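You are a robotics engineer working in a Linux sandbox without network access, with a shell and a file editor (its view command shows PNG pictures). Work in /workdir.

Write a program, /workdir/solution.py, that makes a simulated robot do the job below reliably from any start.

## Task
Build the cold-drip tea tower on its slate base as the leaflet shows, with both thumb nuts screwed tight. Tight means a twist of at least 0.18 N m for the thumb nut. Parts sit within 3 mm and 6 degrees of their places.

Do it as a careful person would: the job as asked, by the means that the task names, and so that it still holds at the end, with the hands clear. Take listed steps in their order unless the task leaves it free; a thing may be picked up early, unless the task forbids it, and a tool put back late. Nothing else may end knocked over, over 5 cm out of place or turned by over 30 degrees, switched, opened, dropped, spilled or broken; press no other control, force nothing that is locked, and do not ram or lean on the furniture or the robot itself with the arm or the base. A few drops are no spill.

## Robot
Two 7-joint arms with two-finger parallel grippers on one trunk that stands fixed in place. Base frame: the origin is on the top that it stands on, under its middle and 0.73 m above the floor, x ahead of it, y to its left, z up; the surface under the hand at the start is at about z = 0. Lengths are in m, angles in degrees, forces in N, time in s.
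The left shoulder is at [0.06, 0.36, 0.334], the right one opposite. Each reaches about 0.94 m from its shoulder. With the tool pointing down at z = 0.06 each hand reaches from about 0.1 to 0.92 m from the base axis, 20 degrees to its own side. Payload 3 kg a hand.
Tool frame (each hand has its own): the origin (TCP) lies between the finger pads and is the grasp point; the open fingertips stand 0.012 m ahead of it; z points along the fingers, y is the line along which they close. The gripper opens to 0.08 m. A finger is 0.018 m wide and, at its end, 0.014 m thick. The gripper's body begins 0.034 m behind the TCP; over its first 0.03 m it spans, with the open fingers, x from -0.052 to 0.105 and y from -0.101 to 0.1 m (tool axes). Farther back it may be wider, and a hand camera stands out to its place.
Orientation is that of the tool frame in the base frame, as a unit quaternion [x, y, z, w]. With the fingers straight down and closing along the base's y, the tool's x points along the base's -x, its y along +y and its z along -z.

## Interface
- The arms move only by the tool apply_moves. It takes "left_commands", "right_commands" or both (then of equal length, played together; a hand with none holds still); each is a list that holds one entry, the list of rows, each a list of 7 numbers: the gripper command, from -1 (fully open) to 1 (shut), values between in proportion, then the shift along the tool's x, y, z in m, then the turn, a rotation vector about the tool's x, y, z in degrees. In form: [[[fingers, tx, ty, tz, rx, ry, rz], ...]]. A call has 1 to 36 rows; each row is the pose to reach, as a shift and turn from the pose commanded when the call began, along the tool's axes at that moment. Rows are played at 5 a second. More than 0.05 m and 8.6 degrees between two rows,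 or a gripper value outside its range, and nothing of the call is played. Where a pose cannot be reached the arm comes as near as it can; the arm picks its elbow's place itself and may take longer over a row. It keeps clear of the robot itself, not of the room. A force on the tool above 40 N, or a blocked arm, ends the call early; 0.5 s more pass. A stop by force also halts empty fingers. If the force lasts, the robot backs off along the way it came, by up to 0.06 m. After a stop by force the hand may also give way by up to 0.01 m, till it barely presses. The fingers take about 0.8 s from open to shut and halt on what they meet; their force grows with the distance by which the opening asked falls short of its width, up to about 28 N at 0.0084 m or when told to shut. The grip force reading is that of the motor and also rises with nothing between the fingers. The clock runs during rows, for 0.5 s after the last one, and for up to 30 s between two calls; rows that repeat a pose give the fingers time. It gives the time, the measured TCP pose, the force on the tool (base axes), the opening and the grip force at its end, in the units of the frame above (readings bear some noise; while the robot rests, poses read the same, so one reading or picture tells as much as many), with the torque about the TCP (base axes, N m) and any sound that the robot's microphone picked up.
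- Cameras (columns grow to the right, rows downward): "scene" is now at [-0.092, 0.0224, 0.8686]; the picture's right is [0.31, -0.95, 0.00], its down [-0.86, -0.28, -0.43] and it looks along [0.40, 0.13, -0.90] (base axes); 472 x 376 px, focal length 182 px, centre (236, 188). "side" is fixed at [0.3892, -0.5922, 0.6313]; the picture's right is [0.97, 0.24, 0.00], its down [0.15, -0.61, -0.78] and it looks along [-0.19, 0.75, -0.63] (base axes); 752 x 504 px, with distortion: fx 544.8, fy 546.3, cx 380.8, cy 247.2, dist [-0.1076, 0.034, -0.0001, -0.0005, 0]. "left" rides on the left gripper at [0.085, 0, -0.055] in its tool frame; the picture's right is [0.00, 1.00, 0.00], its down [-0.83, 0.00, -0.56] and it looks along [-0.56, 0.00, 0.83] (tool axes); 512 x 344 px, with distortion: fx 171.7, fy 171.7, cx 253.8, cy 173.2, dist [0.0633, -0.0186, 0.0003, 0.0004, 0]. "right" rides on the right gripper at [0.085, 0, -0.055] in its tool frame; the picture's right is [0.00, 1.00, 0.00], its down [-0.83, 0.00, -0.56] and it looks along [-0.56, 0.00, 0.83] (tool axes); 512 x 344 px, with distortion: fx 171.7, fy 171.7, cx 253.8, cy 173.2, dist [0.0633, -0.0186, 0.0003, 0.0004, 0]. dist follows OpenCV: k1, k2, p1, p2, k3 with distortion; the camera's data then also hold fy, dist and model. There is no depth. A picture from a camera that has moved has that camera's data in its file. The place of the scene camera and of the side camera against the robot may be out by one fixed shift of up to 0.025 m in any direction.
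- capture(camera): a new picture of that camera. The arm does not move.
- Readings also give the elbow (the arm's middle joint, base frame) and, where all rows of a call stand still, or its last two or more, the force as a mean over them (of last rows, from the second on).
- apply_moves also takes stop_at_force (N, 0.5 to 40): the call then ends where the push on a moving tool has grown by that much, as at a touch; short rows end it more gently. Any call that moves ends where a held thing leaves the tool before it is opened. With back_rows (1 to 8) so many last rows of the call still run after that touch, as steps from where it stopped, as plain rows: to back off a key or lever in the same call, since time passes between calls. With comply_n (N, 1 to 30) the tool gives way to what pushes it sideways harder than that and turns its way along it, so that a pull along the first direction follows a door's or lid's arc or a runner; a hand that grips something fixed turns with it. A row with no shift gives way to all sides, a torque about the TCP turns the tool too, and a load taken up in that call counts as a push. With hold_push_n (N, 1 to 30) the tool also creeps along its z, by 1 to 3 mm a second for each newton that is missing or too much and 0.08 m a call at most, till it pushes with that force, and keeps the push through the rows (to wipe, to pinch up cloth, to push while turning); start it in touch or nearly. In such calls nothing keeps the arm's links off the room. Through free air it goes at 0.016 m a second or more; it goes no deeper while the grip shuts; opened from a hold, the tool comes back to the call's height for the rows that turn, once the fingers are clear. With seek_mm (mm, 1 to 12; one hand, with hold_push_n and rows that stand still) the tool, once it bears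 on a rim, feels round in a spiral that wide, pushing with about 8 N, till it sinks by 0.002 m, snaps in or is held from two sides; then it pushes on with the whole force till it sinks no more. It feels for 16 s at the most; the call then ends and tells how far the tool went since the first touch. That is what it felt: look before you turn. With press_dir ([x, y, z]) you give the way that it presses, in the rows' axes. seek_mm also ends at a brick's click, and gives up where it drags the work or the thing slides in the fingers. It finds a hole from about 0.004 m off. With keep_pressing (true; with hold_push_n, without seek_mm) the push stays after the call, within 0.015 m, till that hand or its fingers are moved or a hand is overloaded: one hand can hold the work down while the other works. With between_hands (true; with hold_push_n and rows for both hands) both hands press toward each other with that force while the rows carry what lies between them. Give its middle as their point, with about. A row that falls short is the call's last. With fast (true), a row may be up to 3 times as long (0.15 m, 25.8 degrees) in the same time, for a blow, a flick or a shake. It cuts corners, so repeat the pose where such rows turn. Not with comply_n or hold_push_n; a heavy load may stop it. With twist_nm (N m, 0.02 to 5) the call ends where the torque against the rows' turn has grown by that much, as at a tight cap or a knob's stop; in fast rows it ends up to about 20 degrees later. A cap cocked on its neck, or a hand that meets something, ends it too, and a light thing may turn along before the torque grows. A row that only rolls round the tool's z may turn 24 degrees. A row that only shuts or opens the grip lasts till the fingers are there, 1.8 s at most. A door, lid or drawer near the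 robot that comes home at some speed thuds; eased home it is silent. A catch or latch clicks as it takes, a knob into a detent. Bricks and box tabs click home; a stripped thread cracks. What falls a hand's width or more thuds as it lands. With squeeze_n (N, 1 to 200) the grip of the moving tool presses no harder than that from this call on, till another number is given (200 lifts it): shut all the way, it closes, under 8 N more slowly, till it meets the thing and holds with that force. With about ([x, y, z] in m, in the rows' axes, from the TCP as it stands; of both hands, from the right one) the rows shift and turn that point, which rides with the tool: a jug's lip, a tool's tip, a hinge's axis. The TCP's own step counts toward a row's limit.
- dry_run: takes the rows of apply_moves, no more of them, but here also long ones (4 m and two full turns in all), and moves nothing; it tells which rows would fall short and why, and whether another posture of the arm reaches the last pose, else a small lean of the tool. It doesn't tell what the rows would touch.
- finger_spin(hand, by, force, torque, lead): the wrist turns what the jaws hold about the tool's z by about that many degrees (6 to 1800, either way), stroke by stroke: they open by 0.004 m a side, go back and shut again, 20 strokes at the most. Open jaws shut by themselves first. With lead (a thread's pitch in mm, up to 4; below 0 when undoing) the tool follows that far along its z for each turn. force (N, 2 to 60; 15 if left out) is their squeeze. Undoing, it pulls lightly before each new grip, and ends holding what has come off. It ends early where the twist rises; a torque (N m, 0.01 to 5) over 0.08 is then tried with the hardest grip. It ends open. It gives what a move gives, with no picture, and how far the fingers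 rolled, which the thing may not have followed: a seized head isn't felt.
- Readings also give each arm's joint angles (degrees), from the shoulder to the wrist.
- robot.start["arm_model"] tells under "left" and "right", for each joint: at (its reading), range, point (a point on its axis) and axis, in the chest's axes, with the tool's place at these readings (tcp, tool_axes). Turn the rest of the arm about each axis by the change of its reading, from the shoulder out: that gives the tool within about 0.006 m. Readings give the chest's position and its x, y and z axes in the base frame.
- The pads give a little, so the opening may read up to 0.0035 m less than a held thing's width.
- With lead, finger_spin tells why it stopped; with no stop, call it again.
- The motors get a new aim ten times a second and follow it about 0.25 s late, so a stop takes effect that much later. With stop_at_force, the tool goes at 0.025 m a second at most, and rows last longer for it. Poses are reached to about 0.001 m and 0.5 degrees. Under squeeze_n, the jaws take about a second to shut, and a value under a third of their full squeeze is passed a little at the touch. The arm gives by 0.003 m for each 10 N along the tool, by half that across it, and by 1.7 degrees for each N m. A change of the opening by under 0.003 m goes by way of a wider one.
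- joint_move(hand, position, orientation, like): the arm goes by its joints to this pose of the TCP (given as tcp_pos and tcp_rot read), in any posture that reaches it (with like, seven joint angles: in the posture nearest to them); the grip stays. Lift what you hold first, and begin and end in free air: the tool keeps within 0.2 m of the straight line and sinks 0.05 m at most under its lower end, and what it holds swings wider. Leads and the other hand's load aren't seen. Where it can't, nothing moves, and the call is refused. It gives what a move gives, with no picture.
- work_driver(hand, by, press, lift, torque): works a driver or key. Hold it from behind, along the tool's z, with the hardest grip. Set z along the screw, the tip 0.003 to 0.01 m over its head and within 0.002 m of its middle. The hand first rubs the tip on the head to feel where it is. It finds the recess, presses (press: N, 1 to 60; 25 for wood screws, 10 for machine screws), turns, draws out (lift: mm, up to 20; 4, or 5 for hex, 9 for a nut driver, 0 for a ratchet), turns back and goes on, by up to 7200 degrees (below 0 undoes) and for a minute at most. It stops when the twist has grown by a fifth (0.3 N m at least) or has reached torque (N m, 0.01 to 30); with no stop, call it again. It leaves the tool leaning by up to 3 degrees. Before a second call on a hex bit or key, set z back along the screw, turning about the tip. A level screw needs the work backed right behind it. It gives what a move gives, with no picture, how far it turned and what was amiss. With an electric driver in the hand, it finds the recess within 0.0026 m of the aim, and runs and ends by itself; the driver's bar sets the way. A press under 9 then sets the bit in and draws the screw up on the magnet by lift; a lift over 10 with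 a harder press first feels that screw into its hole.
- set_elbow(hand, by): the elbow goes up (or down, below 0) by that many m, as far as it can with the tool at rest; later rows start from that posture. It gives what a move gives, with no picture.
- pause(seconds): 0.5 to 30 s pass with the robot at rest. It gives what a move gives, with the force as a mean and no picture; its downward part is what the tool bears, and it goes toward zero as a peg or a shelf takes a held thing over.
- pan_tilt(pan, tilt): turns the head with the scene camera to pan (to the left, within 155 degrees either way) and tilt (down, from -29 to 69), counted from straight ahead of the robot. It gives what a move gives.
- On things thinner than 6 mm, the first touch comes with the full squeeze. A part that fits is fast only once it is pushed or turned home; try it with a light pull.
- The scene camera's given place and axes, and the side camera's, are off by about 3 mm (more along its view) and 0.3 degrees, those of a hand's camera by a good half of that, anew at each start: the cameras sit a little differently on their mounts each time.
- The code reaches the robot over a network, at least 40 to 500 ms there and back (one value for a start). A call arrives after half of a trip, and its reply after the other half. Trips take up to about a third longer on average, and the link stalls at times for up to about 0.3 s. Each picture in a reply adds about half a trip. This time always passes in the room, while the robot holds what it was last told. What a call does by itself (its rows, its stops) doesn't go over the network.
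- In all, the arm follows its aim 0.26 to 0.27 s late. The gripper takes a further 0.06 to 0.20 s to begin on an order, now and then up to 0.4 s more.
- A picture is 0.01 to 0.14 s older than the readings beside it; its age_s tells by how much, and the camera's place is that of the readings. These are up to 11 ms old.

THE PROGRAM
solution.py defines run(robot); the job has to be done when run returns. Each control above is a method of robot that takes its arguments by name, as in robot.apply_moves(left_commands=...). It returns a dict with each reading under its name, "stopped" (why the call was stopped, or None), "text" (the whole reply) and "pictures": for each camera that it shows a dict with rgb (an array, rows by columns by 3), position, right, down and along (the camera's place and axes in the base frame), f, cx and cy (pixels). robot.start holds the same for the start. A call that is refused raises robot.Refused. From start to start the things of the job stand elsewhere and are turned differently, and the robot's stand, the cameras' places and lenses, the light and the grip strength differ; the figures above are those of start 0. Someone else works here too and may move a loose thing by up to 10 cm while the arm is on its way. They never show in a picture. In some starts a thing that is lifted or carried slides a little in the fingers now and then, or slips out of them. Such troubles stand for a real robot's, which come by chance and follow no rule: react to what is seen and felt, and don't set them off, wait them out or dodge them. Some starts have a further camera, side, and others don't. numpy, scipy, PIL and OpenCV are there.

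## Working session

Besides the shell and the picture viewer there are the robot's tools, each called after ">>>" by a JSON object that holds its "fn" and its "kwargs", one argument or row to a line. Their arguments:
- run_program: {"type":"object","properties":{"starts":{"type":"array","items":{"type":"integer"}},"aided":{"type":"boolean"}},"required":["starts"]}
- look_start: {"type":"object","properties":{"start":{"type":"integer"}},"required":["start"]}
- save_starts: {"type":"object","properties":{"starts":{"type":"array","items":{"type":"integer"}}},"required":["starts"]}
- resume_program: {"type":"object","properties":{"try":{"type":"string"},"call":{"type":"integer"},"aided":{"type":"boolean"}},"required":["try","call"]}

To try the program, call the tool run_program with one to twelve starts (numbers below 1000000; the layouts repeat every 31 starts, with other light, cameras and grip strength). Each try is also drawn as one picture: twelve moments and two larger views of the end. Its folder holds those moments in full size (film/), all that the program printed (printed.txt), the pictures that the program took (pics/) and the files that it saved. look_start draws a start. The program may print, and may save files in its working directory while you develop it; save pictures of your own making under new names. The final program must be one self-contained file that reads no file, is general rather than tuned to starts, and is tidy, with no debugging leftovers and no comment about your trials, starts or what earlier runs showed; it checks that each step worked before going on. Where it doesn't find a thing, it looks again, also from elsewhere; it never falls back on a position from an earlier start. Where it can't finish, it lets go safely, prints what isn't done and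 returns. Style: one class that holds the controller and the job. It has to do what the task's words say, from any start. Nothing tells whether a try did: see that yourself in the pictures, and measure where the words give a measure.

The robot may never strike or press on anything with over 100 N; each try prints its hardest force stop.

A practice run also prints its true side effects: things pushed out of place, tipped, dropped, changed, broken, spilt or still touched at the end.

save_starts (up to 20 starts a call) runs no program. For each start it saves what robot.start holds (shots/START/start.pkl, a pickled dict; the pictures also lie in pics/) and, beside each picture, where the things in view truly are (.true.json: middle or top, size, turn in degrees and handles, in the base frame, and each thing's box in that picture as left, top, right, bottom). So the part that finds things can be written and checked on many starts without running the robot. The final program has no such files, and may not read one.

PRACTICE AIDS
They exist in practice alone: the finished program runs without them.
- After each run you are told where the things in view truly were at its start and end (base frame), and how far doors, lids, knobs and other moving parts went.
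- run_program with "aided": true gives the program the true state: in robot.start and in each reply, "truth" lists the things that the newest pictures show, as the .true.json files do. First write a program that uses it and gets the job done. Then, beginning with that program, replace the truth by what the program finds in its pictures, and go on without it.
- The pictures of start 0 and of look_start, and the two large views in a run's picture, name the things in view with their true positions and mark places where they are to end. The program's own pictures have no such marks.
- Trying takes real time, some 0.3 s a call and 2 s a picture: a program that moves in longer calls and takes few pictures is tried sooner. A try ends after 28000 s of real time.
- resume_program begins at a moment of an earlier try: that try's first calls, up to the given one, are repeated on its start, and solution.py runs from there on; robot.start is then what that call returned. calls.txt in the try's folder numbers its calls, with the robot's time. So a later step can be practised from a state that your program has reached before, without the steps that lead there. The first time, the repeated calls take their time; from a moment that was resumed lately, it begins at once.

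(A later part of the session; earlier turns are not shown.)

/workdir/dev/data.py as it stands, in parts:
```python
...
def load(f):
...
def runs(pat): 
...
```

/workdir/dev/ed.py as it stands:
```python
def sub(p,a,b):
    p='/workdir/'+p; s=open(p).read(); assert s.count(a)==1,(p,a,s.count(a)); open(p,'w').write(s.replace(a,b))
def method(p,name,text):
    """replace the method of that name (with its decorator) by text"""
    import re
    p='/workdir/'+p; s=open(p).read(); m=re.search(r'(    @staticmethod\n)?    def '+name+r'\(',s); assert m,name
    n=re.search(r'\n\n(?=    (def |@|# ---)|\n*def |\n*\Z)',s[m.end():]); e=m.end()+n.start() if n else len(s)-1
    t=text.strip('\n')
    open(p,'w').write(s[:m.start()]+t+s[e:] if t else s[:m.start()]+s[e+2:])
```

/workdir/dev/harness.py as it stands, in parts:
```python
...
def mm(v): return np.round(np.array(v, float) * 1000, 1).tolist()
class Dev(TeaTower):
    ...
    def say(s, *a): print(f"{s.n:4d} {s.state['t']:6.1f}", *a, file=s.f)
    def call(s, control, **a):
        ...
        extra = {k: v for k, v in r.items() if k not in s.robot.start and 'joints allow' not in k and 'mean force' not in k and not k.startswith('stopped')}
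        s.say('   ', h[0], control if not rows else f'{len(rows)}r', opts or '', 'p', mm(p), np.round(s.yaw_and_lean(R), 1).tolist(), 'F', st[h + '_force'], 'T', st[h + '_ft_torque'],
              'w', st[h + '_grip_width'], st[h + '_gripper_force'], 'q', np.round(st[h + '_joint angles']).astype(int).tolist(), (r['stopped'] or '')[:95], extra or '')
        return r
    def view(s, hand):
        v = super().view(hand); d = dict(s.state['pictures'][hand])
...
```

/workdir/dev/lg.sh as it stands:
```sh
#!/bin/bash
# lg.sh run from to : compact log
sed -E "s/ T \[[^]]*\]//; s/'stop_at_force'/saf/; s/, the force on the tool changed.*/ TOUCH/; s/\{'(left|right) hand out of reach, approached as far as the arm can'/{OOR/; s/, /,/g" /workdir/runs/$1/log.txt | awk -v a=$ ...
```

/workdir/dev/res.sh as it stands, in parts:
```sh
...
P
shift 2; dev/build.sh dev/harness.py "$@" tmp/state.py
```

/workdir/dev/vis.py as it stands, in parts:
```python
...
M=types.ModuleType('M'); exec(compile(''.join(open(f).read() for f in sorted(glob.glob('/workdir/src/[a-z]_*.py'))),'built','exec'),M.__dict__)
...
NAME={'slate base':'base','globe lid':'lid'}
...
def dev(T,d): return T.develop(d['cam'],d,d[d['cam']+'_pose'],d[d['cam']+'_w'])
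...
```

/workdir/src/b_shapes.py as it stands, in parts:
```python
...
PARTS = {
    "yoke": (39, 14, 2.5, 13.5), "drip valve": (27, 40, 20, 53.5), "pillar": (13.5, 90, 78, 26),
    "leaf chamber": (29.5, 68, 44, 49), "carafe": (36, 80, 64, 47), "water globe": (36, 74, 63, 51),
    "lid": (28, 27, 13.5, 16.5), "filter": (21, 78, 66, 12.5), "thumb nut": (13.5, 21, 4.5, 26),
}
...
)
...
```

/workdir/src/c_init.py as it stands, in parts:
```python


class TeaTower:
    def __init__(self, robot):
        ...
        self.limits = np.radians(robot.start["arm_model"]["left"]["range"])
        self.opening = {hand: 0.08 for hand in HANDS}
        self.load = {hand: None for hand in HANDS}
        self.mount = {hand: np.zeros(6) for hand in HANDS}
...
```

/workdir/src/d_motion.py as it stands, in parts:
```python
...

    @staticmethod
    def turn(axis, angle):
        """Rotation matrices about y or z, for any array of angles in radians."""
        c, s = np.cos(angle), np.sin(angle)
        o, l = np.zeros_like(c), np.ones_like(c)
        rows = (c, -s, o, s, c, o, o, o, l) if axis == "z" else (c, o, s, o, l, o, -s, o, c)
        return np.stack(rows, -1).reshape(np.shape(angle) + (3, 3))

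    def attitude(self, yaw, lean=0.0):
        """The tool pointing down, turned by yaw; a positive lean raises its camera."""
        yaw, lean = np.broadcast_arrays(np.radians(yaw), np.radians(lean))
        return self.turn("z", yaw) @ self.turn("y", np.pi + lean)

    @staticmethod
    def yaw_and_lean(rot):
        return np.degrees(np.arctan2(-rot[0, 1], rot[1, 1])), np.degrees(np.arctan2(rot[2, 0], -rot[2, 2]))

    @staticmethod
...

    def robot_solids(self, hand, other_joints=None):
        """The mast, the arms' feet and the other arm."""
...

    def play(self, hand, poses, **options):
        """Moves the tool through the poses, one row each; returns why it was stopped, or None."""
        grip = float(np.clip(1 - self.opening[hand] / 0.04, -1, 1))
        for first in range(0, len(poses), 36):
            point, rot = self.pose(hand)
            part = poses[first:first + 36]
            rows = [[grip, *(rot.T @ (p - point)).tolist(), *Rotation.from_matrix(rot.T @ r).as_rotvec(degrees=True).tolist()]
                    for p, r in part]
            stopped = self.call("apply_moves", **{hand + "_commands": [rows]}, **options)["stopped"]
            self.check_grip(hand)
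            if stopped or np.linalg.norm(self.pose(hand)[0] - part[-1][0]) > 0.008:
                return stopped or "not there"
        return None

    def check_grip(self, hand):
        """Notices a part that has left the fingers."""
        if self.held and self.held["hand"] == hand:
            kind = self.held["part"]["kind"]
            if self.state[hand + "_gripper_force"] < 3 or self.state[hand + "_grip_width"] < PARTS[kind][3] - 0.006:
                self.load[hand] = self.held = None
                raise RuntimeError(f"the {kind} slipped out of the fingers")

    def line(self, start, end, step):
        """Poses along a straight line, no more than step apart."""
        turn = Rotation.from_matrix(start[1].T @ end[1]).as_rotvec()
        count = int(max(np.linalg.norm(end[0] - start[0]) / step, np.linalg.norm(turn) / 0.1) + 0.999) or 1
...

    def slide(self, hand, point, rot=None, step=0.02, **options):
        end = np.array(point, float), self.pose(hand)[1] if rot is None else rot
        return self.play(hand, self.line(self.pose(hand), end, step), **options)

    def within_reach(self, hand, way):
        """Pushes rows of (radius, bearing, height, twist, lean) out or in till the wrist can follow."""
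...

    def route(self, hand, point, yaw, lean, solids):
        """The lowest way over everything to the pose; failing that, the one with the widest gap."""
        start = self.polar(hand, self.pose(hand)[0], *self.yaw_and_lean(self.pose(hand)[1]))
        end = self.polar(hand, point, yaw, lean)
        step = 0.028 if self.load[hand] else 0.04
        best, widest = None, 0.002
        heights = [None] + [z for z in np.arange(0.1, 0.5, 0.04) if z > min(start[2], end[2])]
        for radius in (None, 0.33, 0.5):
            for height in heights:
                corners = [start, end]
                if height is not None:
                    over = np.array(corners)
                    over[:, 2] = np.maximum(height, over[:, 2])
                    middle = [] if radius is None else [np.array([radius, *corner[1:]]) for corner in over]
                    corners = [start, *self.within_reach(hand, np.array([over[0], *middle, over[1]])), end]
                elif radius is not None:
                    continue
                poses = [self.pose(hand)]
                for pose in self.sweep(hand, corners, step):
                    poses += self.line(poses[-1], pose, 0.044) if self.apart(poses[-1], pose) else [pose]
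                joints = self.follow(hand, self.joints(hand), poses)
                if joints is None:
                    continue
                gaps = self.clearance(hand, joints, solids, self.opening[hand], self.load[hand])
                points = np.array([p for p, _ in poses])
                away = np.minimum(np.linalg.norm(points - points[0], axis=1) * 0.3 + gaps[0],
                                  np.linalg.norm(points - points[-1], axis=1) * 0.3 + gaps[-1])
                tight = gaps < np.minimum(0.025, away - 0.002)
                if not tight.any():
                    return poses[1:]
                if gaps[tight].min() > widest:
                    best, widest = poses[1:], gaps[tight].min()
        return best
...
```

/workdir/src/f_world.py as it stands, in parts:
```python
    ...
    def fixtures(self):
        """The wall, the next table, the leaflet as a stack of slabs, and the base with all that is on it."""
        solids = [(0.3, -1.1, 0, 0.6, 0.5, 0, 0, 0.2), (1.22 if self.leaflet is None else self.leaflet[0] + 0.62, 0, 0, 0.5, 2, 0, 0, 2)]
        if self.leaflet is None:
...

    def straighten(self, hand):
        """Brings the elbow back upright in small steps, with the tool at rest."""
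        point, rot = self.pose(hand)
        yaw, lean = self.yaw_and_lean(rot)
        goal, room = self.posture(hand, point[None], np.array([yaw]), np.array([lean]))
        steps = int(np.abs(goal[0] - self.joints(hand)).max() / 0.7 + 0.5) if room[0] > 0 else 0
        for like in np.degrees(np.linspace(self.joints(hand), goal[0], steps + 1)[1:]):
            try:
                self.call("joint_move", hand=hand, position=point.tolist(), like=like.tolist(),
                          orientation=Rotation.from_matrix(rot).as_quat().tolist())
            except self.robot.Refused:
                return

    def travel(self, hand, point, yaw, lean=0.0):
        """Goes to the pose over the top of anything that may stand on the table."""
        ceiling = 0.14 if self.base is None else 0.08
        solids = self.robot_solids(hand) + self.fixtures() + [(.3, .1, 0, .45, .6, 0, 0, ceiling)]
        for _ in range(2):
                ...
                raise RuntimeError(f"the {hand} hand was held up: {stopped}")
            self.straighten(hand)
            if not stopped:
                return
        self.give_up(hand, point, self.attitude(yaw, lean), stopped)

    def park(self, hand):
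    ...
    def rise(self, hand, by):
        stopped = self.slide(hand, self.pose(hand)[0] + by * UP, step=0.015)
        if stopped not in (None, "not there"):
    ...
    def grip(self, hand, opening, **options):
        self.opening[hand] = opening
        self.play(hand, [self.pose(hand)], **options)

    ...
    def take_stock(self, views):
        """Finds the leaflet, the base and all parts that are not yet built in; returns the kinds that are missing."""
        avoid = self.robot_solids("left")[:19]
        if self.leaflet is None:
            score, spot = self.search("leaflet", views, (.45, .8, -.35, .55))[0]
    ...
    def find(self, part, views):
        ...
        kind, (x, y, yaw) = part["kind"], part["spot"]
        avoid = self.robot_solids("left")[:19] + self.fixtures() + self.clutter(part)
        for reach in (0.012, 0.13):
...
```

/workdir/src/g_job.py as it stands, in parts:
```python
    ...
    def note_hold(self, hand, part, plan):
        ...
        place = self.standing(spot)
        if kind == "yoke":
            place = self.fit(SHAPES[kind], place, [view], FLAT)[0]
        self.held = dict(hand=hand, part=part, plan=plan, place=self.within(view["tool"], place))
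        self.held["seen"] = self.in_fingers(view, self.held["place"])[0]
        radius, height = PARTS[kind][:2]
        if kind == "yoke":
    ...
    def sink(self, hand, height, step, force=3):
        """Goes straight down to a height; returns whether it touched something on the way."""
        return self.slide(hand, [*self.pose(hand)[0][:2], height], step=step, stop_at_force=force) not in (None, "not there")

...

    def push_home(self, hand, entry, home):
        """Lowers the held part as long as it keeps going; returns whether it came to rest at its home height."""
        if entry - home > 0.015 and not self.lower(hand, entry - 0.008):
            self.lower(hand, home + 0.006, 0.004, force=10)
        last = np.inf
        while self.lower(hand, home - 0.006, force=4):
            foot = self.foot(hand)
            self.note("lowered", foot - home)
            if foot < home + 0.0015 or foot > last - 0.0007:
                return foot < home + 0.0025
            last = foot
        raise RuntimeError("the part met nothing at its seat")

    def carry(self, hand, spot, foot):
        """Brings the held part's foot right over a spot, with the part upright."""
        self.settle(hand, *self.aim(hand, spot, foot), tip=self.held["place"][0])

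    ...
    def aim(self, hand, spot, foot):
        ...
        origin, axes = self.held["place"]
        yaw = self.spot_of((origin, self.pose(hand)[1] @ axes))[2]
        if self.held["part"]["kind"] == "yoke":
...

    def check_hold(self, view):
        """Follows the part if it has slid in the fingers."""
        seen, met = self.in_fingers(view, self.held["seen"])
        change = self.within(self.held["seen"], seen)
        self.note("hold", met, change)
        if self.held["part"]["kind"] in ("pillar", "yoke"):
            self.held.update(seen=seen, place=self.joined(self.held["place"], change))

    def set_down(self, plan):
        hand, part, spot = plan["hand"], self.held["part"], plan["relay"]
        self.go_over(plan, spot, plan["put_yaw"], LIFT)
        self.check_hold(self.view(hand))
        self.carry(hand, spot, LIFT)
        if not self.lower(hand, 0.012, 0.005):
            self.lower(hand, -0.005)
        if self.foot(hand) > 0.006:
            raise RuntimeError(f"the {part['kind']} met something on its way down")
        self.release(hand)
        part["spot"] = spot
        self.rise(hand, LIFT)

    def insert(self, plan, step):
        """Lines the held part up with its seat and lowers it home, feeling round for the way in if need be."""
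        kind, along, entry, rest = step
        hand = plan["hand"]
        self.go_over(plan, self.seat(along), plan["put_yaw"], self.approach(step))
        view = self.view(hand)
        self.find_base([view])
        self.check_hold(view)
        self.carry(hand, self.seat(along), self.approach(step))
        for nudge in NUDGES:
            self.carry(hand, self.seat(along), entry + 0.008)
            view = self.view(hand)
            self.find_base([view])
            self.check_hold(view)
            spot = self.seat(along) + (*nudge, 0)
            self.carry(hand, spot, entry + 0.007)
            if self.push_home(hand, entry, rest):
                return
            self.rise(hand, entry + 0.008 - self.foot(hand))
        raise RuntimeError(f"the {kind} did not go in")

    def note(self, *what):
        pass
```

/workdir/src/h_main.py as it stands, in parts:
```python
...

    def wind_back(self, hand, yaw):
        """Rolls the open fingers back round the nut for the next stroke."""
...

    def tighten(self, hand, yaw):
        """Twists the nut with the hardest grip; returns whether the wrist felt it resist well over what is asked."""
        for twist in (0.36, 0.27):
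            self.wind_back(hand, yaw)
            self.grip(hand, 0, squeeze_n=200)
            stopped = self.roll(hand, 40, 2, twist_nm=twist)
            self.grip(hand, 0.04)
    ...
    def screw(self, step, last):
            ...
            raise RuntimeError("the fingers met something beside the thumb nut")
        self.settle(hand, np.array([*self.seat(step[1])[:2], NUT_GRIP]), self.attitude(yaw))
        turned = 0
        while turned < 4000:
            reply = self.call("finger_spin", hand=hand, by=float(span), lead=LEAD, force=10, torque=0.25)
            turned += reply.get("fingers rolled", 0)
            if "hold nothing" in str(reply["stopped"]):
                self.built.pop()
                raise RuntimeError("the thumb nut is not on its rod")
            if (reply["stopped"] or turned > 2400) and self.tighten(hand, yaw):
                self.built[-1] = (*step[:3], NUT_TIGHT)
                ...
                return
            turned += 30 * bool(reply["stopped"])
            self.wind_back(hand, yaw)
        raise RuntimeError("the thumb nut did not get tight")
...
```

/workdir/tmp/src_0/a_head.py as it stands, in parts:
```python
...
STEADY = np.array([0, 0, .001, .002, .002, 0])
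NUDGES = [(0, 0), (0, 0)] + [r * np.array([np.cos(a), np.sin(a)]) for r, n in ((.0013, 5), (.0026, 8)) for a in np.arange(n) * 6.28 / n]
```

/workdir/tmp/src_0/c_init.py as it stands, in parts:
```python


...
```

View /workdir/tmp/a.png

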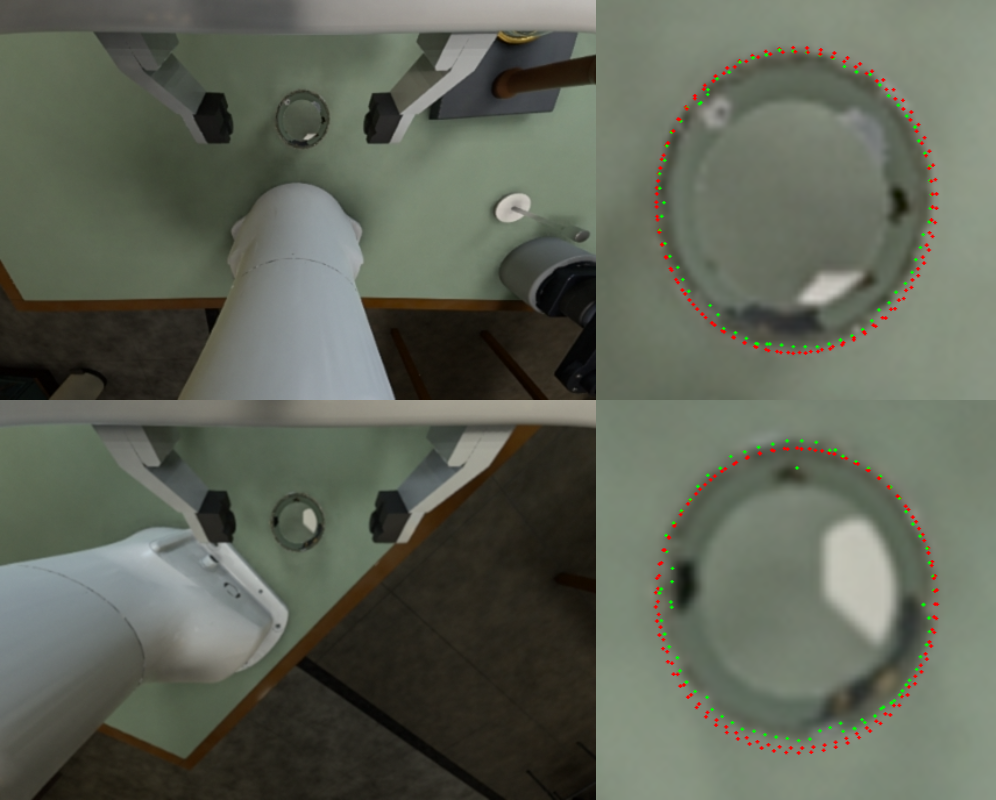

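```bash
cd /workdir && rm -rf tmp/src_1 && cp -r src tmp/src_1 && python3 - <<'P'
import sys; sys.path.insert(0,'dev')
from ed import *
sub('src/c_init.py','        self.opening = {hand: 0.08 for hand in HANDS}\n','        self.order = {hand: self.pose(hand) for hand in HANDS}\n        self.opening = {hand: 0.08 for hand in HANDS}\n')
D='src/d_motion.py'
method(D,'play','''
    def play(self, hand, poses, **options):
        """Moves the tool through the poses, one row each; returns why it was stopped, or None.

        Rows count from the pose last ordered, which the arm meets only to about a millimetre, so that pose is kept.
        """
        grip = float(np.clip(1 - self.opening[hand] / 0.04, -1, 1))
        for first in range(0, len(poses), 36):
            point, rot = self.order[hand]
            part = poses[first:first + 36]
            rows = [[grip, *(rot.T @ (p - point)).tolist(), *Rotation.from_matrix(rot.T @ r).as_rotvec(degrees=True).tolist()]
                    for p, r in part]
            stopped = self.call("apply_moves", **{hand + "_commands": [rows]}, **options)["stopped"]
            miss = self.gap(self.pose(hand), part[-1])
            self.order[hand] = self.pose(hand) if stopped or miss > 0.0025 or "comply_n" in options else part[-1]
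            self.check_grip(hand)
            if stopped or miss > 0.008:
                return stopped or "not there"
        return None

    @staticmethod
    def gap(a, b):
        """How far apart two poses are, with a turn counted as the way of a point 0.1 m off its axis."""
        return max(np.linalg.norm(a[0] - b[0]), 0.1 * Rotation.from_matrix(a[1].T @ b[1]).magnitude())
''')
method(D,'slide','''
    def slide(self, hand, point, rot=None, step=0.02, **options):
        end = np.array(point, float), self.order[hand][1] if rot is None else rot
        return self.play(hand, self.line(self.order[hand], end, step), **options)
''')
method(D,'robot_solids','''
    @staticmethod
    def stand():
        """The mast and the arms' feet, with the room that the robot keeps round them."""
        solids = [(0, 0, 0, 0, 0, .055, 0, .09), (-.02, 0, 0, .09, .03, 0, .08, .11)]
        solids += [(-0.15 * (z + .075), 0, 0, 0, 0, .025 if z < .34 else .008, z, z + .05) for z in np.arange(.1, .8, .05)]
        for x, y, _ in SHOULDER.values():
            solids += [(x, y, 0, 0, 0, .064, 0, .3), (x - .085, y, 0, .07, .095, 0, 0, .03), (x - .07, y, 0, .07, .07, 0, 0, .13),
                       (x, y, 0, 0, 0, .096, .03, .14), (x, y, 0, 0, 0, .072, 0, .06)]
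        return solids

    def robot_solids(self, hand, other_joints=None):
        """The stand and the other arm."""
        other = HANDS[hand == "left"]
        centres, radii = self.balls(other, self.joints(other)[None] if other_joints is None else other_joints, 0.08)
        return self.stand() + [(x, y, 0, 0, 0, r, z - .8 * r, z + .8 * r) for (x, y, z), r in zip(centres[0], radii) if r > .024]
''')
method(D,'route','''
    def route(self, hand, point, yaw, lean, solids):
        """The lowest way over everything to the pose; failing that, the one with the widest gap."""
        start = self.polar(hand, self.order[hand][0], *self.yaw_and_lean(self.order[hand][1]))
        end = self.polar(hand, point, yaw, lean)
        step = 0.028 if self.load[hand] else 0.04
        best, widest = None, -np.inf
        heights = [z for z in np.arange(0.1, 0.5, 0.04) if z > min(start[2], end[2])]
        for radius, height in [(None, None)] + [(radius, z) for radius in (None, 0.33, 0.5, 0.62) for z in heights]:
            corners = [start, end]
            if height is not None:
                over = np.array(corners)
                over[:, 2] = np.maximum(height, over[:, 2])
                middle = [] if radius is None else [np.array([radius, *corner[1:]]) for corner in over]
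                corners = [start, *self.within_reach(hand, np.array([over[0], *middle, over[1]])), end]
            poses = [self.order[hand]]
            for pose in self.sweep(hand, corners, step):
                poses += self.line(poses[-1], pose, 0.044) if self.apart(poses[-1], pose) else [pose]
            joints = self.follow(hand, self.joints(hand), poses)
            if joints is None:
                continue
            gaps = self.clearance(hand, joints, solids, self.opening[hand], self.load[hand])
            points = np.array([p for p, _ in poses])
            away = np.minimum(np.linalg.norm(points - points[0], axis=1) * 0.3 + gaps[0],
                              np.linalg.norm(points - points[-1], axis=1) * 0.3 + gaps[-1])
            tight = gaps < np.minimum(0.025, away - 0.002)
            if not tight.any():
                return poses[1:]
            if gaps[tight].min() > max(widest, min(0.002, gaps[0] - 0.003)):
                best, widest = poses[1:], gaps[tight].min()
        return best
''')
F='src/f_world.py'
method(F,'straighten','''
    def straighten(self, hand):
        """Brings the elbow back upright in small steps, with the tool at rest."""
        point, rot = self.order[hand]
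        yaw, lean = self.yaw_and_lean(rot)
        goal, room = self.posture(hand, point[None], np.array([yaw]), np.array([lean]))
        steps = max(int(np.abs(goal[0] - self.joints(hand)).max() / 0.7 + 0.5), 1) if room[0] > 0 else 0
        for like in np.degrees(np.linspace(self.joints(hand), goal[0], steps + 1)[1:]):
            try:
                self.call("joint_move", hand=hand, position=point.tolist(), like=like.tolist(),
                          orientation=Rotation.from_matrix(rot).as_quat().tolist())
            except self.robot.Refused:
                break
        if self.gap(self.pose(hand), self.order[hand]) > 0.0025:
            self.order[hand] = self.pose(hand)
        self.check_grip(hand)
''')
sub(F,'''            self.straighten(hand)
            if not stopped:''','''            if not stopped:
                self.order[hand] = way[-1]
            self.straighten(hand)
            if not stopped:''')
method(F,'settle','''
    def settle(self, hand, point, rot):
        """Goes straight to the pose."""
        for _ in range(2):
            stopped = self.slide(hand, point, rot, 0.015)
            if stopped not in (None, "not there"):
                raise RuntimeError(f"the {hand} hand was held up: {stopped}")
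            if self.gap(self.pose(hand), (point, rot)) < 0.0025:
                return
        self.give_up(hand, point, rot, "not there")
''')
sub(F,'self.slide(hand, self.pose(hand)[0] + by * UP, step=0.015)','self.slide(hand, self.order[hand][0] + by * UP, step=0.015)')
sub(F,'self.play(hand, [self.pose(hand)], **options)','self.play(hand, [self.order[hand]], **options)')
sub(F,'avoid = self.robot_solids("left")[:19]\n','avoid = self.stand()\n')
sub(F,'self.robot_solids("left")[:19] + self.fixtures()','self.stand() + self.fixtures()')
sub(F,'(1.22 if self.leaflet is None','(1.29 if self.leaflet is None')
G='src/g_job.py'
sub(G,'[*self.pose(hand)[0][:2], height]','[*self.order[hand][0][:2], height]')
sub(G,'self.settle(hand, *self.aim(hand, spot, foot), tip=self.held["place"][0])','self.settle(hand, *self.aim(hand, spot, foot))')
sub(G,'self.spot_of((origin, self.pose(hand)[1] @ axes))[2]','self.spot_of((origin, self.order[hand][1] @ axes))[2]')
sub('dev/harness.py',"""'p', mm(p), np.round(s.yaw_and_lean(R), 1).tolist(), 'F'""","""'p', mm(p), np.round(s.yaw_and_lean(R), 1).tolist(), 'F'""")
sub('dev/harness.py',"    def view(s, hand):","""    def play(s, hand, poses, **o):
        r = super().play(hand, poses, **o)
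        if not r: s.say('MISS', len(poses), mm(s.pose(hand)[0] - poses[-1][0]), np.round(Rotation.from_matrix(s.pose(hand)[1] @ poses[-1][1].T).as_rotvec(degrees=True), 2).tolist())
        return r
    def view(s, hand):""")
P
sed -i 's/grep -v " PIC "/grep -v -E " PIC | MISS "/' dev/lg.sh
cat > dev/m_ins.py <<'P'
class Main(Dev):
    def main(s):
        step=STEPS[len(s.built)]; kind,along,entry,rest=step
        part=min([p for p in s.loose if p['kind']==kind],key=lambda p:np.linalg.norm(p['spot'][:2]-s.seat(along)[:2]))
        plan=s.plan(part,step); h=plan['hand']; s.pick(part,plan); s.insert(plan,step); s.say('IN',s.state['text'][:600])
        for off,opts in [((0,1.5),{}),((0,1.5),dict(comply_n=2)),((0,-1.5),dict(comply_n=2)),((1.5,0),dict(comply_n=2)),((0,2),dict(comply_n=1))]:
            s.slide(h,s.order[h][0]+(entry-.012-s.foot(h))*UP,step=.005); s.carry(h,s.seat(along),entry-.012)
            v=s.view(h); s.find_base([v]); s.check_hold(v); s.carry(h,s.seat(along)+(off[0]/1000,off[1]/1000,0),entry-.012)
            s.say('TRY',off,opts)
            s.slide(h,s.order[h][0]+(rest+.006-s.foot(h))*UP,step=.004,stop_at_force=10,**opts)
            v=s.view(h); s.find_base([v]); s.check_hold(v)
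P
dev/res.sh 021_start6 103 dev/m_ins.py
```

```text
[42, 71, 103, 262, 314, 343, 383, 412, 456, 467, 492, 500, 525, 557, 590, 612, 635, 641, 656, 666, 684, 694, 717]
```

>>> {"fn": "resume_program", "kwargs": {
  "try": "021_start6",
  "call": 103,
  "aided": true
}}

```text
start 6: the program ran to its end; ended at 345 s after 56 calls; force stops 0; side effects: dt pillar0 is still touched; picture: runs/023_start6/film.png
truly, at the start (base frame, m): slate base middle [0.344, -0.033, 0.07], turned -84.0 degrees; carafe middle [0.204, 0.111, 0.04], turned -142.0 degrees; pillar middle [0.443, 0.109, 0.045], turned -139.0 degrees; pillar middle [0.14, -0.172, 0.045], turned 99.0 degrees; yoke middle [0.364, 0.269, 0.007], turned -56.0 degrees; leaf chamber middle [0.217, 0.289, 0.034], turned -110.0 degrees; filter middle [0.343, -0.204, 0.039], turned 91.0 degrees; drip valve middle [0.473, -0.074, 0.02], turned 42.0 degrees; water globe middle [0.409, -0.327, 0.037], turned 83.0 degrees; globe lid middle [0.054, -0.197, 0.014], turned -32.0 degrees; thumb nut middle [0.21, -0.069, 0.011], turned -180.0 degrees; thumb nut middle [0.11, -0.012, 0.011], turned -53.0 degrees; leaflet middle [0.64, -0.01, 0.133], turned -87.0 degrees
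truly, at the end (base frame, m): slate base middle [0.344, -0.033, 0.07], turned -84.0 degrees; carafe middle [0.344, -0.034, 0.06], turned -156.0 degrees; pillar middle [0.336, 0.038, 0.145], turned -112.0 degrees; pillar middle [0.351, -0.103, 0.065], turned 96.0 degrees; yoke middle [0.364, 0.269, 0.007], turned -56.0 degrees; leaf chamber middle [0.217, 0.289, 0.034], turned -110.0 degrees; filter middle [0.343, -0.204, 0.039], turned 91.0 degrees; drip valve middle [0.473, -0.074, 0.02], turned 42.0 degrees; water globe middle [0.409, -0.327, 0.037], turned 83.0 degrees; globe lid middle [0.054, -0.197, 0.014], turned -32.0 degrees; thumb nut middle [0.21, -0.069, 0.011], turned -180.0 degrees; thumb nut middle [0.11, -0.012, 0.011], turned -53.0 degrees; leaflet middle [0.64, -0.01, 0.133], turned -87.0 degrees
built 2 cpu 3
```

```bash
cd /workdir && grep MISS runs/023_start6/log.txt | cut -c13- | tr '\n' ' ' | sed 's/MISS//g; s/, /,/g' | cut -c1-1500; echo; W=400 dev/lg.sh 023_start6 17 60 | sed -E 's/ q \[[^]]*\]//' | grep -v -E "BASEMET|SEEN" | cut -c1-150; grep -A3 " IN " runs/023_start6/log.txt | cut -c1-600 | head -3
```

```text
 51 [-0.9,-0.3,0.2] [-0.07,-0.09,0.03]  55 [-1.0,1.0,-0.1] [-0.16,0.03,-0.11]  5 [-0.4,0.0,0.0] [0.23,-0.12,0.02]  1 [-0.3,-0.1,0.4] [0.23,-0.12,0.08]  10 [-0.1,-0.3,0.5] [0.23,-0.12,0.08]  1 [-0.1,-0.2,0.8] [0.23,-0.12,0.08]  1 [-0.1,-0.2,0.8] [0.23,-0.12,0.08]  7 [-0.2,-0.3,0.9] [0.23,-0.12,0.08]  16 [0.1,-0.4,-0.2] [0.07,0.25,0.01]  1 [0.5,0.1,0.3] [0.0,0.22,0.01]  2 [-0.4,-0.4,-0.1] [-0.16,0.21,0.01]  1 [-0.3,0.7,-0.5] [0.2,0.23,0.01]  8 [0.3,0.2,0.3] [0.2,0.23,0.01]  27 [-0.0,-0.4,0.5] [0.2,0.23,0.01]  22 [-0.2,-0.3,-0.5] [0.0,0.0,0.0]  1 [-0.4,0.9,-0.6] [-0.17,-0.36,0.0]  1 [-0.4,0.7,-0.6] [-0.51,-0.3,0.0]  8 [0.6,1.4,-1.3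] [0.08,0.09,0.0]  1 [-0.2,1.0,-1.6] [-0.11,-0.17,0.0]  1 [-0.1,0.9,-0.9] [-0.22,-0.07,0.17]  5 [-0.2,-0.1,0.9] [-0.0,0.0,-0.16]  1 [0.6,-0.8,2.3] [0.13,-0.06,-0.08]  1 [0.7,-0.2,0.7] [0.0,-0.05,-0.17]  26 [0.4,-0.5,1.6] [-0.16,-0.06,-0.08]  21 [0.0,1.1,-0.9] [0.16,0.01,-0.0]  1 [-0.0,-0.2,-1.2] [0.13,-0.04,-0.16]  1 [-0.2,-0.1,-0.4] [-0.0,0.06,0.0]  26 [-1.0,-0.7,-0.6] [0.01,-0.1,-0.09]  21 [0.5,0.6,-0.1] [0.08,0.09,0.0]  1 [0.5,0.2,0.1] [-0.1,0.06,-0.07]  1 [0.4,0.5,0.4] [0.14,0.05,0.09] 

  17  283.9     r 16r  p [335.9,35.2,254.8] [96.2,-0.1] F [0.8,-0.3,-0.5] w 0.0261 44.0  
  18  284.8     r joint_move  p [335.9,35.2,254.9] [96.2,-0.1] F [-0.4,0.1,-0.4] w 0.0261 43.7  
  19  284.8 BASE [0.3439,-0.0325,96.1963] err [-0.1,0.5] 0.2 z [0.0,0.139] tilt 0
  19  284.8 HOLD pillar met 0.87 change [0.1,-0.2,0.3] [-0.1,-0.2,0.0] err [-0.3,0.3,0.1] tilt 0
  20  285.8     r 1r  p [336.8,37.2,255.8] [96.2,-0.1] F [-0.6,0.2,0.0] w 0.0261 44.3  
  21  286.8     r 2r  p [335.9,36.7,237.4] [96.2,0.1] F [-0.3,-0.5,0.0] w 0.0261 44.0  
  22  286.8 BASE [0.3439,-0.0326,96.2753] err [-0.1,0.4] 0.3 z [0.0,0.139] tilt 0
  22  286.8 HOLD pillar met 0.90 change [-0.1,0.0,-0.3] [-0.0,-0.2,0.0] err [-0.2,-0.4,-0.1] tilt 0
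  23  287.8     r 1r  p [335.8,38.0,236.2] [96.2,-0.1] F [0.6,-0.2,-0.9] w 0.0261 44.2  
  24  290.0     r 8r {saf: 3} p [336.4,37.5,222.0] [96.2,-0.1] F [0.2,-0.1,0.2] w 0.0261 44.1  
  25  296.0     r 27r {saf: 10} p [336.1,36.9,117.2] [96.2,-0.1] F [-0.5,0.4,-0.2] w 0.0261 43.8  
  26  297.6     r 6r {saf: 4} p [336.1,37.1,110.8] [96.2,-0.1] F [0.3,-0.3,0.2] w 0.0261 44.5 stopped in row 5 (right hand): the force on the tool cha
  26  297.6 LOWERED 0.0001
  26  297.6 IN t: 297.6
  27  302.6     r 22r  p [335.9,36.8,217.2] [96.2,-0.1] F [0.7,-0.1,0.2] w 0.0261 43.9  
  28  303.4     r 1r  p [335.7,38.2,217.1] [96.2,0.3] F [0.1,0.5,0.1] w 0.0261 44.3  
  29  303.4 BASE [0.3438,-0.0326,96.257] err [-0.2,0.4] 0.3 z [0.0,0.139] tilt 0
  29  303.4 HOLD pillar met 0.94 change [-1.3,-0.2,0.4] [-0.1,0.7,0.0] err [0.1,0.7,0.4] tilt 1
  30  304.4     r 1r  p [335.5,39.8,216.7] [96.2,0.0] F [0.1,-0.6,0.1] w 0.0261 43.9  
  30  304.4 TRY (0,1.5) {}
  31  307.5     r 26r {saf: 10} p [336.0,38.6,177.8] [96.0,-0.3] F [-0.8,-2.5,1.1] w 0.0261 43.7 stopped in row 13 (right hand): the force on the tool
  32  307.5 BASE [0.3437,-0.0328,96.287] err [-0.3,0.2] 0.3 z [0.0,0.139] tilt 0
  32  307.5 HOLD pillar met 0.93 change [-1.6,0.2,0.4] [0.1,1.0,-0.0] err [0.5,0.8,0.5] tilt 2
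  33  309.9     r 8r  p [336.6,40.0,215.6] [96.0,-0.4] F [-0.8,0.5,0.3] w 0.0261 44.6  
  34  310.7     r 1r  p [335.6,38.5,215.4] [96.0,-1.4] F [0.3,0.6,0.2] w 0.0261 44.0  
  35  310.7 BASE [0.3437,-0.0324,96.2145] err [-0.3,0.6] 0.2 z [0.0,0.139] tilt 0
  35  310.7 HOLD pillar met 0.95 change [-1.3,-0.2,-0.2] [-0.0,0.8,-0.0] err [-0.1,-0.3,0.4] tilt 2
  36  311.7     r 1r  p [335.7,40.4,216.3] [96.2,-2.0] F [0.2,-1.7,0.3] w 0.0261 44.4  
  36  311.7 TRY (0,1.5) {'comply_n': 2}
  37  313.9     r 26r {saf: 10,'comply_n': 2} p [335.7,40.2,194.4] [96.2,-2.1] F [-0.2,-1.2,-0.4] w 0.0261 44.2 stopped in row 8 (right hand): the for
  38  313.9 BASE [0.3437,-0.0327,96.2966] err [-0.3,0.3] 0.3 z [0.0,0.139] tilt 0
  38  313.9 HOLD pillar met 0.94 change [-3.8,-0.0,0.4] [0.0,2.2,0.0] err [0.0,1.2,0.2] tilt 3
  39  315.7     r 5r  p [335.5,40.1,217.6] [96.0,-2.1] F [-0.7,0.0,0.0] w 0.0261 43.7  
  40  316.5     r 1r  p [336.2,37.3,219.1] [96.1,-4.5] F [0.4,0.1,-0.7] w 0.0261 44.2  
  41  316.5 BASE [0.3436,-0.0324,96.2275] err [-0.4,0.6] 0.2 z [0.0,0.139] tilt 0
  41  316.5 HOLD pillar met 0.95 change [0.2,0.1,-0.2] [0.0,0.1,-0.0] err [0.7,-0.8,1.3] tilt 1
  42  317.5     r 1r  p [336.4,36.3,217.7] [96.0,-4.5] F [0.5,0.5,-0.1] w 0.0261 43.9  
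  42  317.5 TRY (0,-1.5) {'comply_n': 2}
  43  323.3     r 26r {saf: 10,'comply_n': 2} p [336.1,36.0,117.0] [96.1,-4.4] F [-0.6,-0.1,-0.1] w 0.0261 44.3  
  44  323.3 BASE [0.344,-0.0329,96.3044] err [-0.0,0.1] 0.3 z [0.0,0.139] tilt 0
  44  323.3 HOLD pillar met 0.64 change [0.1,0.0,-0.0] [0.0,0.2,-0.0] err [0.5,-0.9,1.0] tilt 0
  45  328.5     r 21r  p [336.1,37.1,216.2] [96.1,-4.5] F [0.0,0.2,-0.6] w 0.0261 44.2  
  46  329.3     r 1r  p [336.0,36.8,215.9] [95.9,-4.9] F [-0.1,-0.3,0.4] w 0.0261 44.0  
  47  329.3 BASE [0.3436,-0.0325,96.3021] err [-0.4,0.5] 0.3 z [0.0,0.139] tilt 0
  47  329.3 HOLD pillar met 0.93 change [0.7,0.0,-0.1] [0.0,-0.4,-0.0] err [0.3,-0.5,0.8] tilt 0
  48  330.3     r 1r  p [337.0,37.3,216.8] [96.1,-4.3] F [0.0,0.4,-2.0] w 0.0261 44.3  
  48  330.3 TRY (1.5,0) {'comply_n': 2}
  49  336.1     r 26r {saf: 10,'comply_n': 2} p [336.2,36.7,115.9] [96.0,-4.3] F [-0.8,-3.4,0.0] w 0.0261 44.3  
  50  336.1 BASE [0.344,-0.0333,96.2699] err [-0.0,-0.3] 0.3 z [0.0,0.139] tilt 0
  50  336.1 HOLD pillar met 0.64 change [-1.4,0.1,-0.4] [0.0,0.8,0.0] err [0.5,-0.7,0.7] tilt 1
  51  341.1     r 21r  p [336.7,37.3,217.4] [96.0,-4.4] F [-0.5,-0.1,0.2] w 0.0261 44.9  
  52  341.9     r 1r  p [336.6,37.1,217.6] [95.9,-5.0] F [-0.3,-0.9,-0.1] w 0.0261 44.2  
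  53  341.9 BASE [0.3439,-0.0323,96.2969] err [-0.1,0.7] 0.3 z [0.0,0.139] tilt 0
  53  341.9 HOLD pillar met 0.92 change [1.0,-0.1,0.4] [-0.0,-0.4,-0.0] err [-0.2,-0.5,0.1] tilt 0
  54  342.9     r 1r  p [336.4,39.9,217.5] [96.1,-4.8] F [1.4,-1.1,0.3] w 0.0261 44.0  
  54  342.9 TRY (0,2) {'comply_n': 1}
  55  345.4     r 26r {saf: 10,'comply_n': 1} p [336.4,39.4,190.4] [95.9,-5.1] F [-0.2,0.0,0.3] w 0.0261 43.8 stopped in row 10 (right hand): the forc
  56  345.4 BASE [0.3439,-0.0328,96.302] err [-0.1,0.2] 0.3 z [0.0,0.139] tilt 0
  56  345.4 HOLD pillar met 0.95 change [-4.4,0.3,0.5] [0.1,2.1,-0.0] err [0.4,1.6,0.3] tilt 3
  26  297.6 IN t: 297.6
left_tcp_pos: [-0.0501, 0.7799, 0.3599]
left_tcp_rot: [0.791, -0.612, -0.002, 0.0]
```

```bash
cd /workdir && hop(){ dev/lg.sh $1 $2 $3 | grep -E "BASE |HOLD|LOWERED|saf: 3" | sed -E 's/.*BASE .*err (\[[^]]*\]) ([-0-9.]+).*/\nB\1\2/; s/.*HOLD.*met ([0-9.]+) change (.*) err (.*)/ H \1 \2 e\3/; s/.*LOWERED / L/; s/.* p (\[[^]]*\] \[[^]]*\]).*/ p\1/' | tr -d '\n' | sed 's/B\[/\nB[/g'; echo; }; hop 021_start3 205 300 | cut -c1-170;  hop 021_start6 262 314 | cut -c1-170; hop 021_start11 125 181 | cut -c1-170
```

```text
B[0.7,0.0]-0.1 H 0.81 [-0.1,0.3,0.2] [0.1,-0.1,-0.2] e[0.7,1.0,0.1] tilt 0 p[260.7,101.1,149.3] [-85.6,14.3] L0.0224 L0.0222
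B[0.8,-0.0]-0.2 H 0.77 [1.0,-0.1,0.0] [0.3,-6.1,0.4] e[0.7,0.2,0.3] tilt 6 p[258.1,104.2,155.0] [-85.8,8.2] L0.0286 L0.0282
B[0.5,-0.4]-0.3 H 0.88 [-0.0,0.3,0.8] [0.9,0.3,-0.4] e[0.7,0.9,-0.3] tilt 1 p[257.0,100.1,154.8] [-85.8,8.2] L0.0287 L0.0287
B[0.6,-0.5]-0.2 H 0.85 [-0.2,-0.1,0.3] [0.2,0.1,-0.0] e[0.6,0.6,-0.1] tilt 0 p[258.2,101.3,154.6] [-85.4,8.8] L0.0287 L0.0287
B[0.5,-0.5]-0.3 H 0.83 [-0.0,0.1,0.2] [0.3,0.6,0.1] e[1.2,-0.2,0.3] tilt 0 p[258.0,99.6,154.9] [-85.9,8.7] L0.0291 L0.0291
B[0.5,-0.2]-0.3 H 0.83 [0.3,0.0,-0.2] [0.1,-0.2,0.0] e[1.3,0.1,-0.3] tilt 1 p[259.9,102.1,149.4] [-85.4,8.8] L0.0223 L0.0219
B[0.7,-0.0]-0.3 H 0.84 [0.6,0.1,-0.3] [-0.5,-5.3,0.4] e[1.4,0.7,-0.2] tilt 6 p[260.1,103.2,154.8] [-85.9,3.3] L0.0234 L0.0226 L0.0229
B[0.5,-0.4]-0.2 H 0.87 [-0.0,-0.3,-0.7] [-1.5,-7.0,1.3] e[0.6,1.4,1.2] tilt 8 p[259.1,104.6,154.3] [-87.5,-3.4] L0.0284 L0.0283
B[0.7,0.1]-0.3 H 0.84 [1.4,0.2,0.7] [1.1,0.3,-1.2] e[0.9,-0.7,-0.6] tilt 1 p[257.5,104.5,154.9] [-86.0,-3.0] L0.029 L0.029
 p[389.6,287.9,14.3] [123.7,-0.0]
B[-0.2,1.2]-0.2 H 0.86 [0.2,0.4,-0.3] [-0.2,-0.0,0.0] e[0.7,0.3,0.4] tilt 0
B[-0.5,1.3]-0.1 H 0.85 [-0.0,0.0,0.2] [0.1,-0.1,-0.1] e[0.2,0.5,-0.5] tilt 0 p[373.4,-28.7,148.9] [97.5,0.1] L0.0141 L0.0142
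B[-0.3,1.3]-0.1 H 0.86 [-0.1,-0.2,-0.2] [0.0,0.0,0.0] e[0.1,0.8,0.2] tilt 0 p[373.8,-27.6,152.6] [97.9,0.0] L0.028 L0.0279
B[-0.2,1.2]-0.1 H 0.85 [0.2,-0.1,0.3] [0.1,-0.6,0.1] e[-0.1,0.9,-0.1] tilt 1 p[374.7,-28.0,145.5] [97.9,0.6] L0.0016 L0.0007
 p[504.8,234.1,15.0] [-92.8,-0.1]
B[-1.1,0.2]-0.2 H 0.84 [0.3,-0.2,-0.3] [-0.1,-0.1,-0.1] e[-1.0,0.6,0.4] tilt 0
B[-1.3,-0.3]-0.2 H 0.84 [-0.2,0.3,0.2] [0.1,0.1,-0.0] e[-0.4,0.3,0.1] tilt 0 p[357.0,-71.2,152.9] [-90.3,-0.4] L0.0228 L0.0135 L0.0134
B[-1.3,-0.1]-0.1 H 0.84 [0.1,0.1,0.4] [0.6,-0.2,-0.1] e[-1.0,0.7,-0.2] tilt 1 p[355.6,-70.5,146.0] [-90.3,-0.2] L0.0131 L0.0132
B[-1.0,-0.2]-0.1 H 0.83 [-0.0,-0.1,1.1] [0.9,-0.0,0.0] e[-1.0,-0.0,-1.3] tilt 1 p[357.4,-71.5,153.5] [-90.2,-0.3] L0.0142 L0.0141
B[-1.3,-0.4]-0.1 H 0.83 [-0.0,0.1,-0.2] [0.1,0.0,0.0] e[-1.2,0.0,0.7] tilt 0 p[356.6,-69.6,145.6] [-90.2,-0.3] L0.0002
```

```bash
cd /workdir && python3 - <<'P'
import sys; sys.path.insert(0,'dev')
from ed import *
sub('src/a_head.py','''NUDGES = [(0, 0), (0, 0)] + [r * np.array([np.cos(a), np.sin(a)]) for r, n in ((.0013, 5), (.0026, 8)) for a in np.arange(n) * 6.28 / n]
''','''# Where a part feels for its seat, in turn: mm along the tool's x (what its camera judges worst) and y, and a yaw in degrees.
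NUDGES = np.array([(0, 0, 0), (1.1, 0, 0), (-1.1, 0, 0), (0, .5, .5), (0, -.5, -.5), (.5, -1.1, .5), (-.5, 1.1, -.5),
                   (2.2, .5, 0), (-2.2, -.5, 0), (-1, -1.2, .5), (1, 1.2, -.5), (2.2, -.9, -.5), (-2.2, .9, .5),
                   (3.3, 0, 0), (-3.3, 0, 0), (0, 2.2, 1), (0, -2.2, -1), (1.6, 2.2, 0), (-1.6, -2.2, 0),
                   (1.6, -2.2, 0), (-1.6, 2.2, 0)]) * (0.001, 0.001, 1)
''')
G='src/g_job.py'
method(G,'push_home','''
    def push_home(self, hand, entry, home):
        """Lowers the held part as long as it keeps going; returns the height at which its foot came to rest."""
        if entry - home > 0.015:
            if self.lower(hand, entry - 0.008, force=2) and self.foot(hand) < entry + 0.002:
                return self.foot(hand)
            self.lower(hand, home + 0.006, 0.004, force=10)
        last = np.inf
        while self.lower(hand, home - 0.006, force=4):
            foot = self.foot(hand)
            if foot < home + 0.0015 or foot > last - 0.0007:
                return foot
            last = foot
        raise RuntimeError("the part met nothing at its seat")
''')
method(G,'insert','''
    def insert(self, plan, step):
        """Lines the held part up with its seat and lowers it home, feeling round for the way in if need be."""
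        kind, along, entry, rest = step
        hand = plan["hand"]
        self.go_over(plan, self.seat(along), plan["put_yaw"], self.approach(step))
        self.line_up(hand, along, self.approach(step))
        centre, deepest, tries = np.zeros(3), entry - 0.003, 0
        while tries < len(NUDGES):
            self.carry(hand, self.seat(along) + centre, entry + 0.008)
            nudge = centre + self.turn("z", np.radians(self.seat(along)[2] + plan["put_yaw"])) @ NUDGES[tries]
            self.line_up(hand, along, entry + 0.007, nudge)
            foot = self.push_home(hand, entry, rest)
            self.note("lowered", foot - rest, nudge * (1000, 1000, 1))
            if foot < rest + 0.0025:
                return
            tries += 1
            if foot < deepest:
                # It went in part of the way, so the seat lies where the part now is.
                self.check_hold(self.view(hand))
                origin, axes = self.joined(self.pose(hand), self.held["place"])
                centre = np.array([*(origin + axes[:, 2] * (entry - foot) / 2 - self.seat(along))[:2], nudge[2]])
                deepest, tries = foot - 0.006, int(kind != "pillar")
            self.rise(hand, entry + 0.008 - self.foot(hand))
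            if abs(self.yaw_and_lean(self.order[hand][1])[1] - plan["lean"]) > 10:
                break
        raise RuntimeError(f"the {kind} did not go in")

    def line_up(self, hand, along, foot, nudge=0):
        """Looks at the base and the held part, and brings the part over its seat."""
        view = self.view(hand)
        self.find_base([view])
        self.check_hold(view)
        self.carry(hand, self.seat(along) + nudge, foot)
''')
method(G,'check_hold','''
    def check_hold(self, view):
        """Follows the part if it has slid or tilted in the fingers."""
        held, kind = self.held, self.held["part"]["kind"]
        before = held["seen"]
        fits = [(*self.in_fingers(view, (before[0] + slid * UP, before[1])), slid) for slid in (0, 0.004, 0.008)]
        seen, met, _ = max(fits, key=lambda fit: fit[1] - 8 * fit[2])
        self.note("hold", met, self.within(before, seen))
        if met < 0.7 * held["met"]:
            return
        if kind not in ("pillar", "yoke"):
            # Their pictures tell nothing sure along the line of sight, so only a slide along the fingers is taken.
            middle = np.mean([drum[4:] for drums in SHAPES[kind].values() for drum in drums]) / 1000
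            old, new = (origin + middle * axes[:, 2] - CAMERA[0] for origin, axes in (before, seen))
            slid = new[2] * old[0] / new[0] - old[2]
            seen = before[0] + slid * (slid > 0.002) * UP, before[1]
            self.note("slid", slid)
        held.update(seen=seen, place=self.joined(held["place"], self.within(before, seen)))
''')
sub(G,'''        if kind == "yoke":
            place = self.fit(SHAPES[kind], place, [view], FLAT)[0]
        self.held = dict(hand=hand, part=part, plan=plan, place=self.within(view["tool"], place))
        self.held["seen"] = self.in_fingers(view, self.held["place"])[0]
''','''        seen, met = self.fit(SHAPES[kind], place, [view], FLAT if kind == "yoke" else FLAT * (1, 0.25, 0, 0, 0, 0))
        if met > 0.4:
            place = seen if kind == "yoke" else self.joined(place, (self.within(place, seen)[0] * (0.5, 1, 0), np.eye(3)))
        self.held = dict(hand=hand, part=part, plan=plan, place=self.within(view["tool"], place))
        self.held["seen"], self.held["met"] = self.in_fingers(view, self.held["place"])
''')
H='src/h_main.py'
method(H,'roll','''
    def roll(self, hand, angle, pace, goal=None, **options):
        """Turns the tool clockwise about its own axis, or back; returns why it was stopped, or None."""
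        point, rot = self.order[hand]
        shift = 0 if goal is None else goal - point
        shares = np.linspace(0, 1, int(abs(angle) / pace) + 2)[1:]
        return self.play(hand, [(point + t * shift, rot @ self.turn("z", np.radians(t * angle))) for t in shares], **options)
''')
method(H,'wind_back','''
    def wind_back(self, hand, point, yaw):
        """Rolls the open fingers back round the nut for the next stroke."""
        self.opening[hand] = 0.04
        self.roll(hand, -((yaw - self.yaw_and_lean(self.order[hand][1])[0] + 60) % 360 - 60), 22, point)
''')
sub(H,'def tighten(self, hand, yaw):','def tighten(self, hand, point, yaw):')
sub(H,'''            self.wind_back(hand, yaw)
            self.grip(hand, 0, squeeze_n=200)
''','''            self.wind_back(hand, point, yaw)
            self.grip(hand, 0, squeeze_n=200)
            if abs(self.state[hand + "_grip_width"] - PARTS["thumb nut"][3]) > 0.004:
                raise RuntimeError("the fingers did not close on the thumb nut")
''')
sub(H,'''        self.settle(hand, np.array([*self.seat(step[1])[:2], NUT_GRIP]), self.attitude(yaw))
        turned = 0
''','''        point, turned = np.array([*self.seat(step[1])[:2], NUT_GRIP]), 0
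''')
sub(H,'''            if "hold nothing" in str(reply["stopped"]):
                self.built.pop()
                raise RuntimeError("the thumb nut is not on its rod")
            if (reply["stopped"] or turned > 2400) and self.tighten(hand, yaw):''','''            self.order[hand] = self.pose(hand)
            if "nothing" in str(reply["stopped"]):
                raise RuntimeError("the fingers lost the thumb nut")
            # The fingers swing round the nut's axis, so it lies about halfway between the ends of a stroke.
            point[:2] = (point[:2] + self.pose(hand)[0][:2]) / 2
            if (reply["stopped"] or turned > 2400) and self.tighten(hand, point, yaw):''')
sub(H,'''            turned += 30 * bool(reply["stopped"])
            self.wind_back(hand, yaw)''','''            turned += 30 * bool(reply["stopped"])
            self.wind_back(hand, point, yaw)''')
P
cat > tmp/placed.py <<'P'
import sys; sys.path.insert(0,'dev')
from vis import *
from collections import defaultdict
out=defaultdict(list)
for name,S in runs(sys.argv[1]):
    for d in S:
        if d['tag'] not in('add','screw') : continue
        T=new(); T.__dict__.update(d['belief']); v=dev(T,d); k,along,_,rest=T.built[-1]
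        try: T.find_base([v])
        except RuntimeError: print(name,k,'base lost')
        seat=T.seat(along); pl=T.standing(seat,rest)
        p,m=T.fit(M.SHAPES[k],pl,[v],np.array([.001,.001,.001,0,0,0]))
        tr=min([t for t in d['truth'] if NAME.get(t['name'],t['name'])==k],key=lambda t:np.linalg.norm(np.array(t['centre'][:2])-seat[:2]),default=None)
        out[k].append([m,*((p[0]-pl[0])*1000),tr['tilt'] if tr else -1])
for k,v in out.items():
    v=np.array(v); print(k,len(v),'met',np.sort(v[:,0])[:6],'max xy',np.linalg.norm(v[:,1:3],axis=1).max().round(1),'z',v[:,3].min().round(1),v[:,3].max().round(1),'tilt',v[:,4].max())
P
OMP_NUM_THREADS=1 python3 tmp/placed.py '021*'
```

```text
carafe 11 met [0.6  0.64 0.7  0.73 0.74 0.74] max xy 1.3 z -0.7 0.4 tilt 0.0
pillar 22 met [0.73 0.77 0.83 0.83 0.83 0.84] max xy 0.7 z -0.6 0.4 tilt 0.0
yoke 11 met [0.59 0.69 0.74 0.77 0.78 0.79] max xy 0.5 z -0.6 0.5 tilt 0.0
thumb nut 59 met [0.6  0.65 0.65 0.66 0.66 0.67] max xy 1.0 z -0.9 0.5 tilt 0.0
leaf chamber 7 met [0.38 0.42 0.47 0.51 0.51 0.52] max xy 1.1 z -0.7 0.0 tilt 0.0
filter 7 met [0.   0.   0.   0.03 0.05 0.06] max xy 0.6 z -0.1 0.2 tilt 0.0
drip valve 6 met [0.59 0.6  0.63 0.64 0.72 0.72] max xy 0.9 z -0.6 0.2 tilt 0.0
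water globe 6 met [0.75 0.81 0.82 0.83 0.83 0.88] max xy 1.4 z -0.7 0.3 tilt 0.0
lid 5 met [0.64 0.66 0.7  0.84 0.85] max xy 0.8 z -0.0 0.2 tilt 0.0
```

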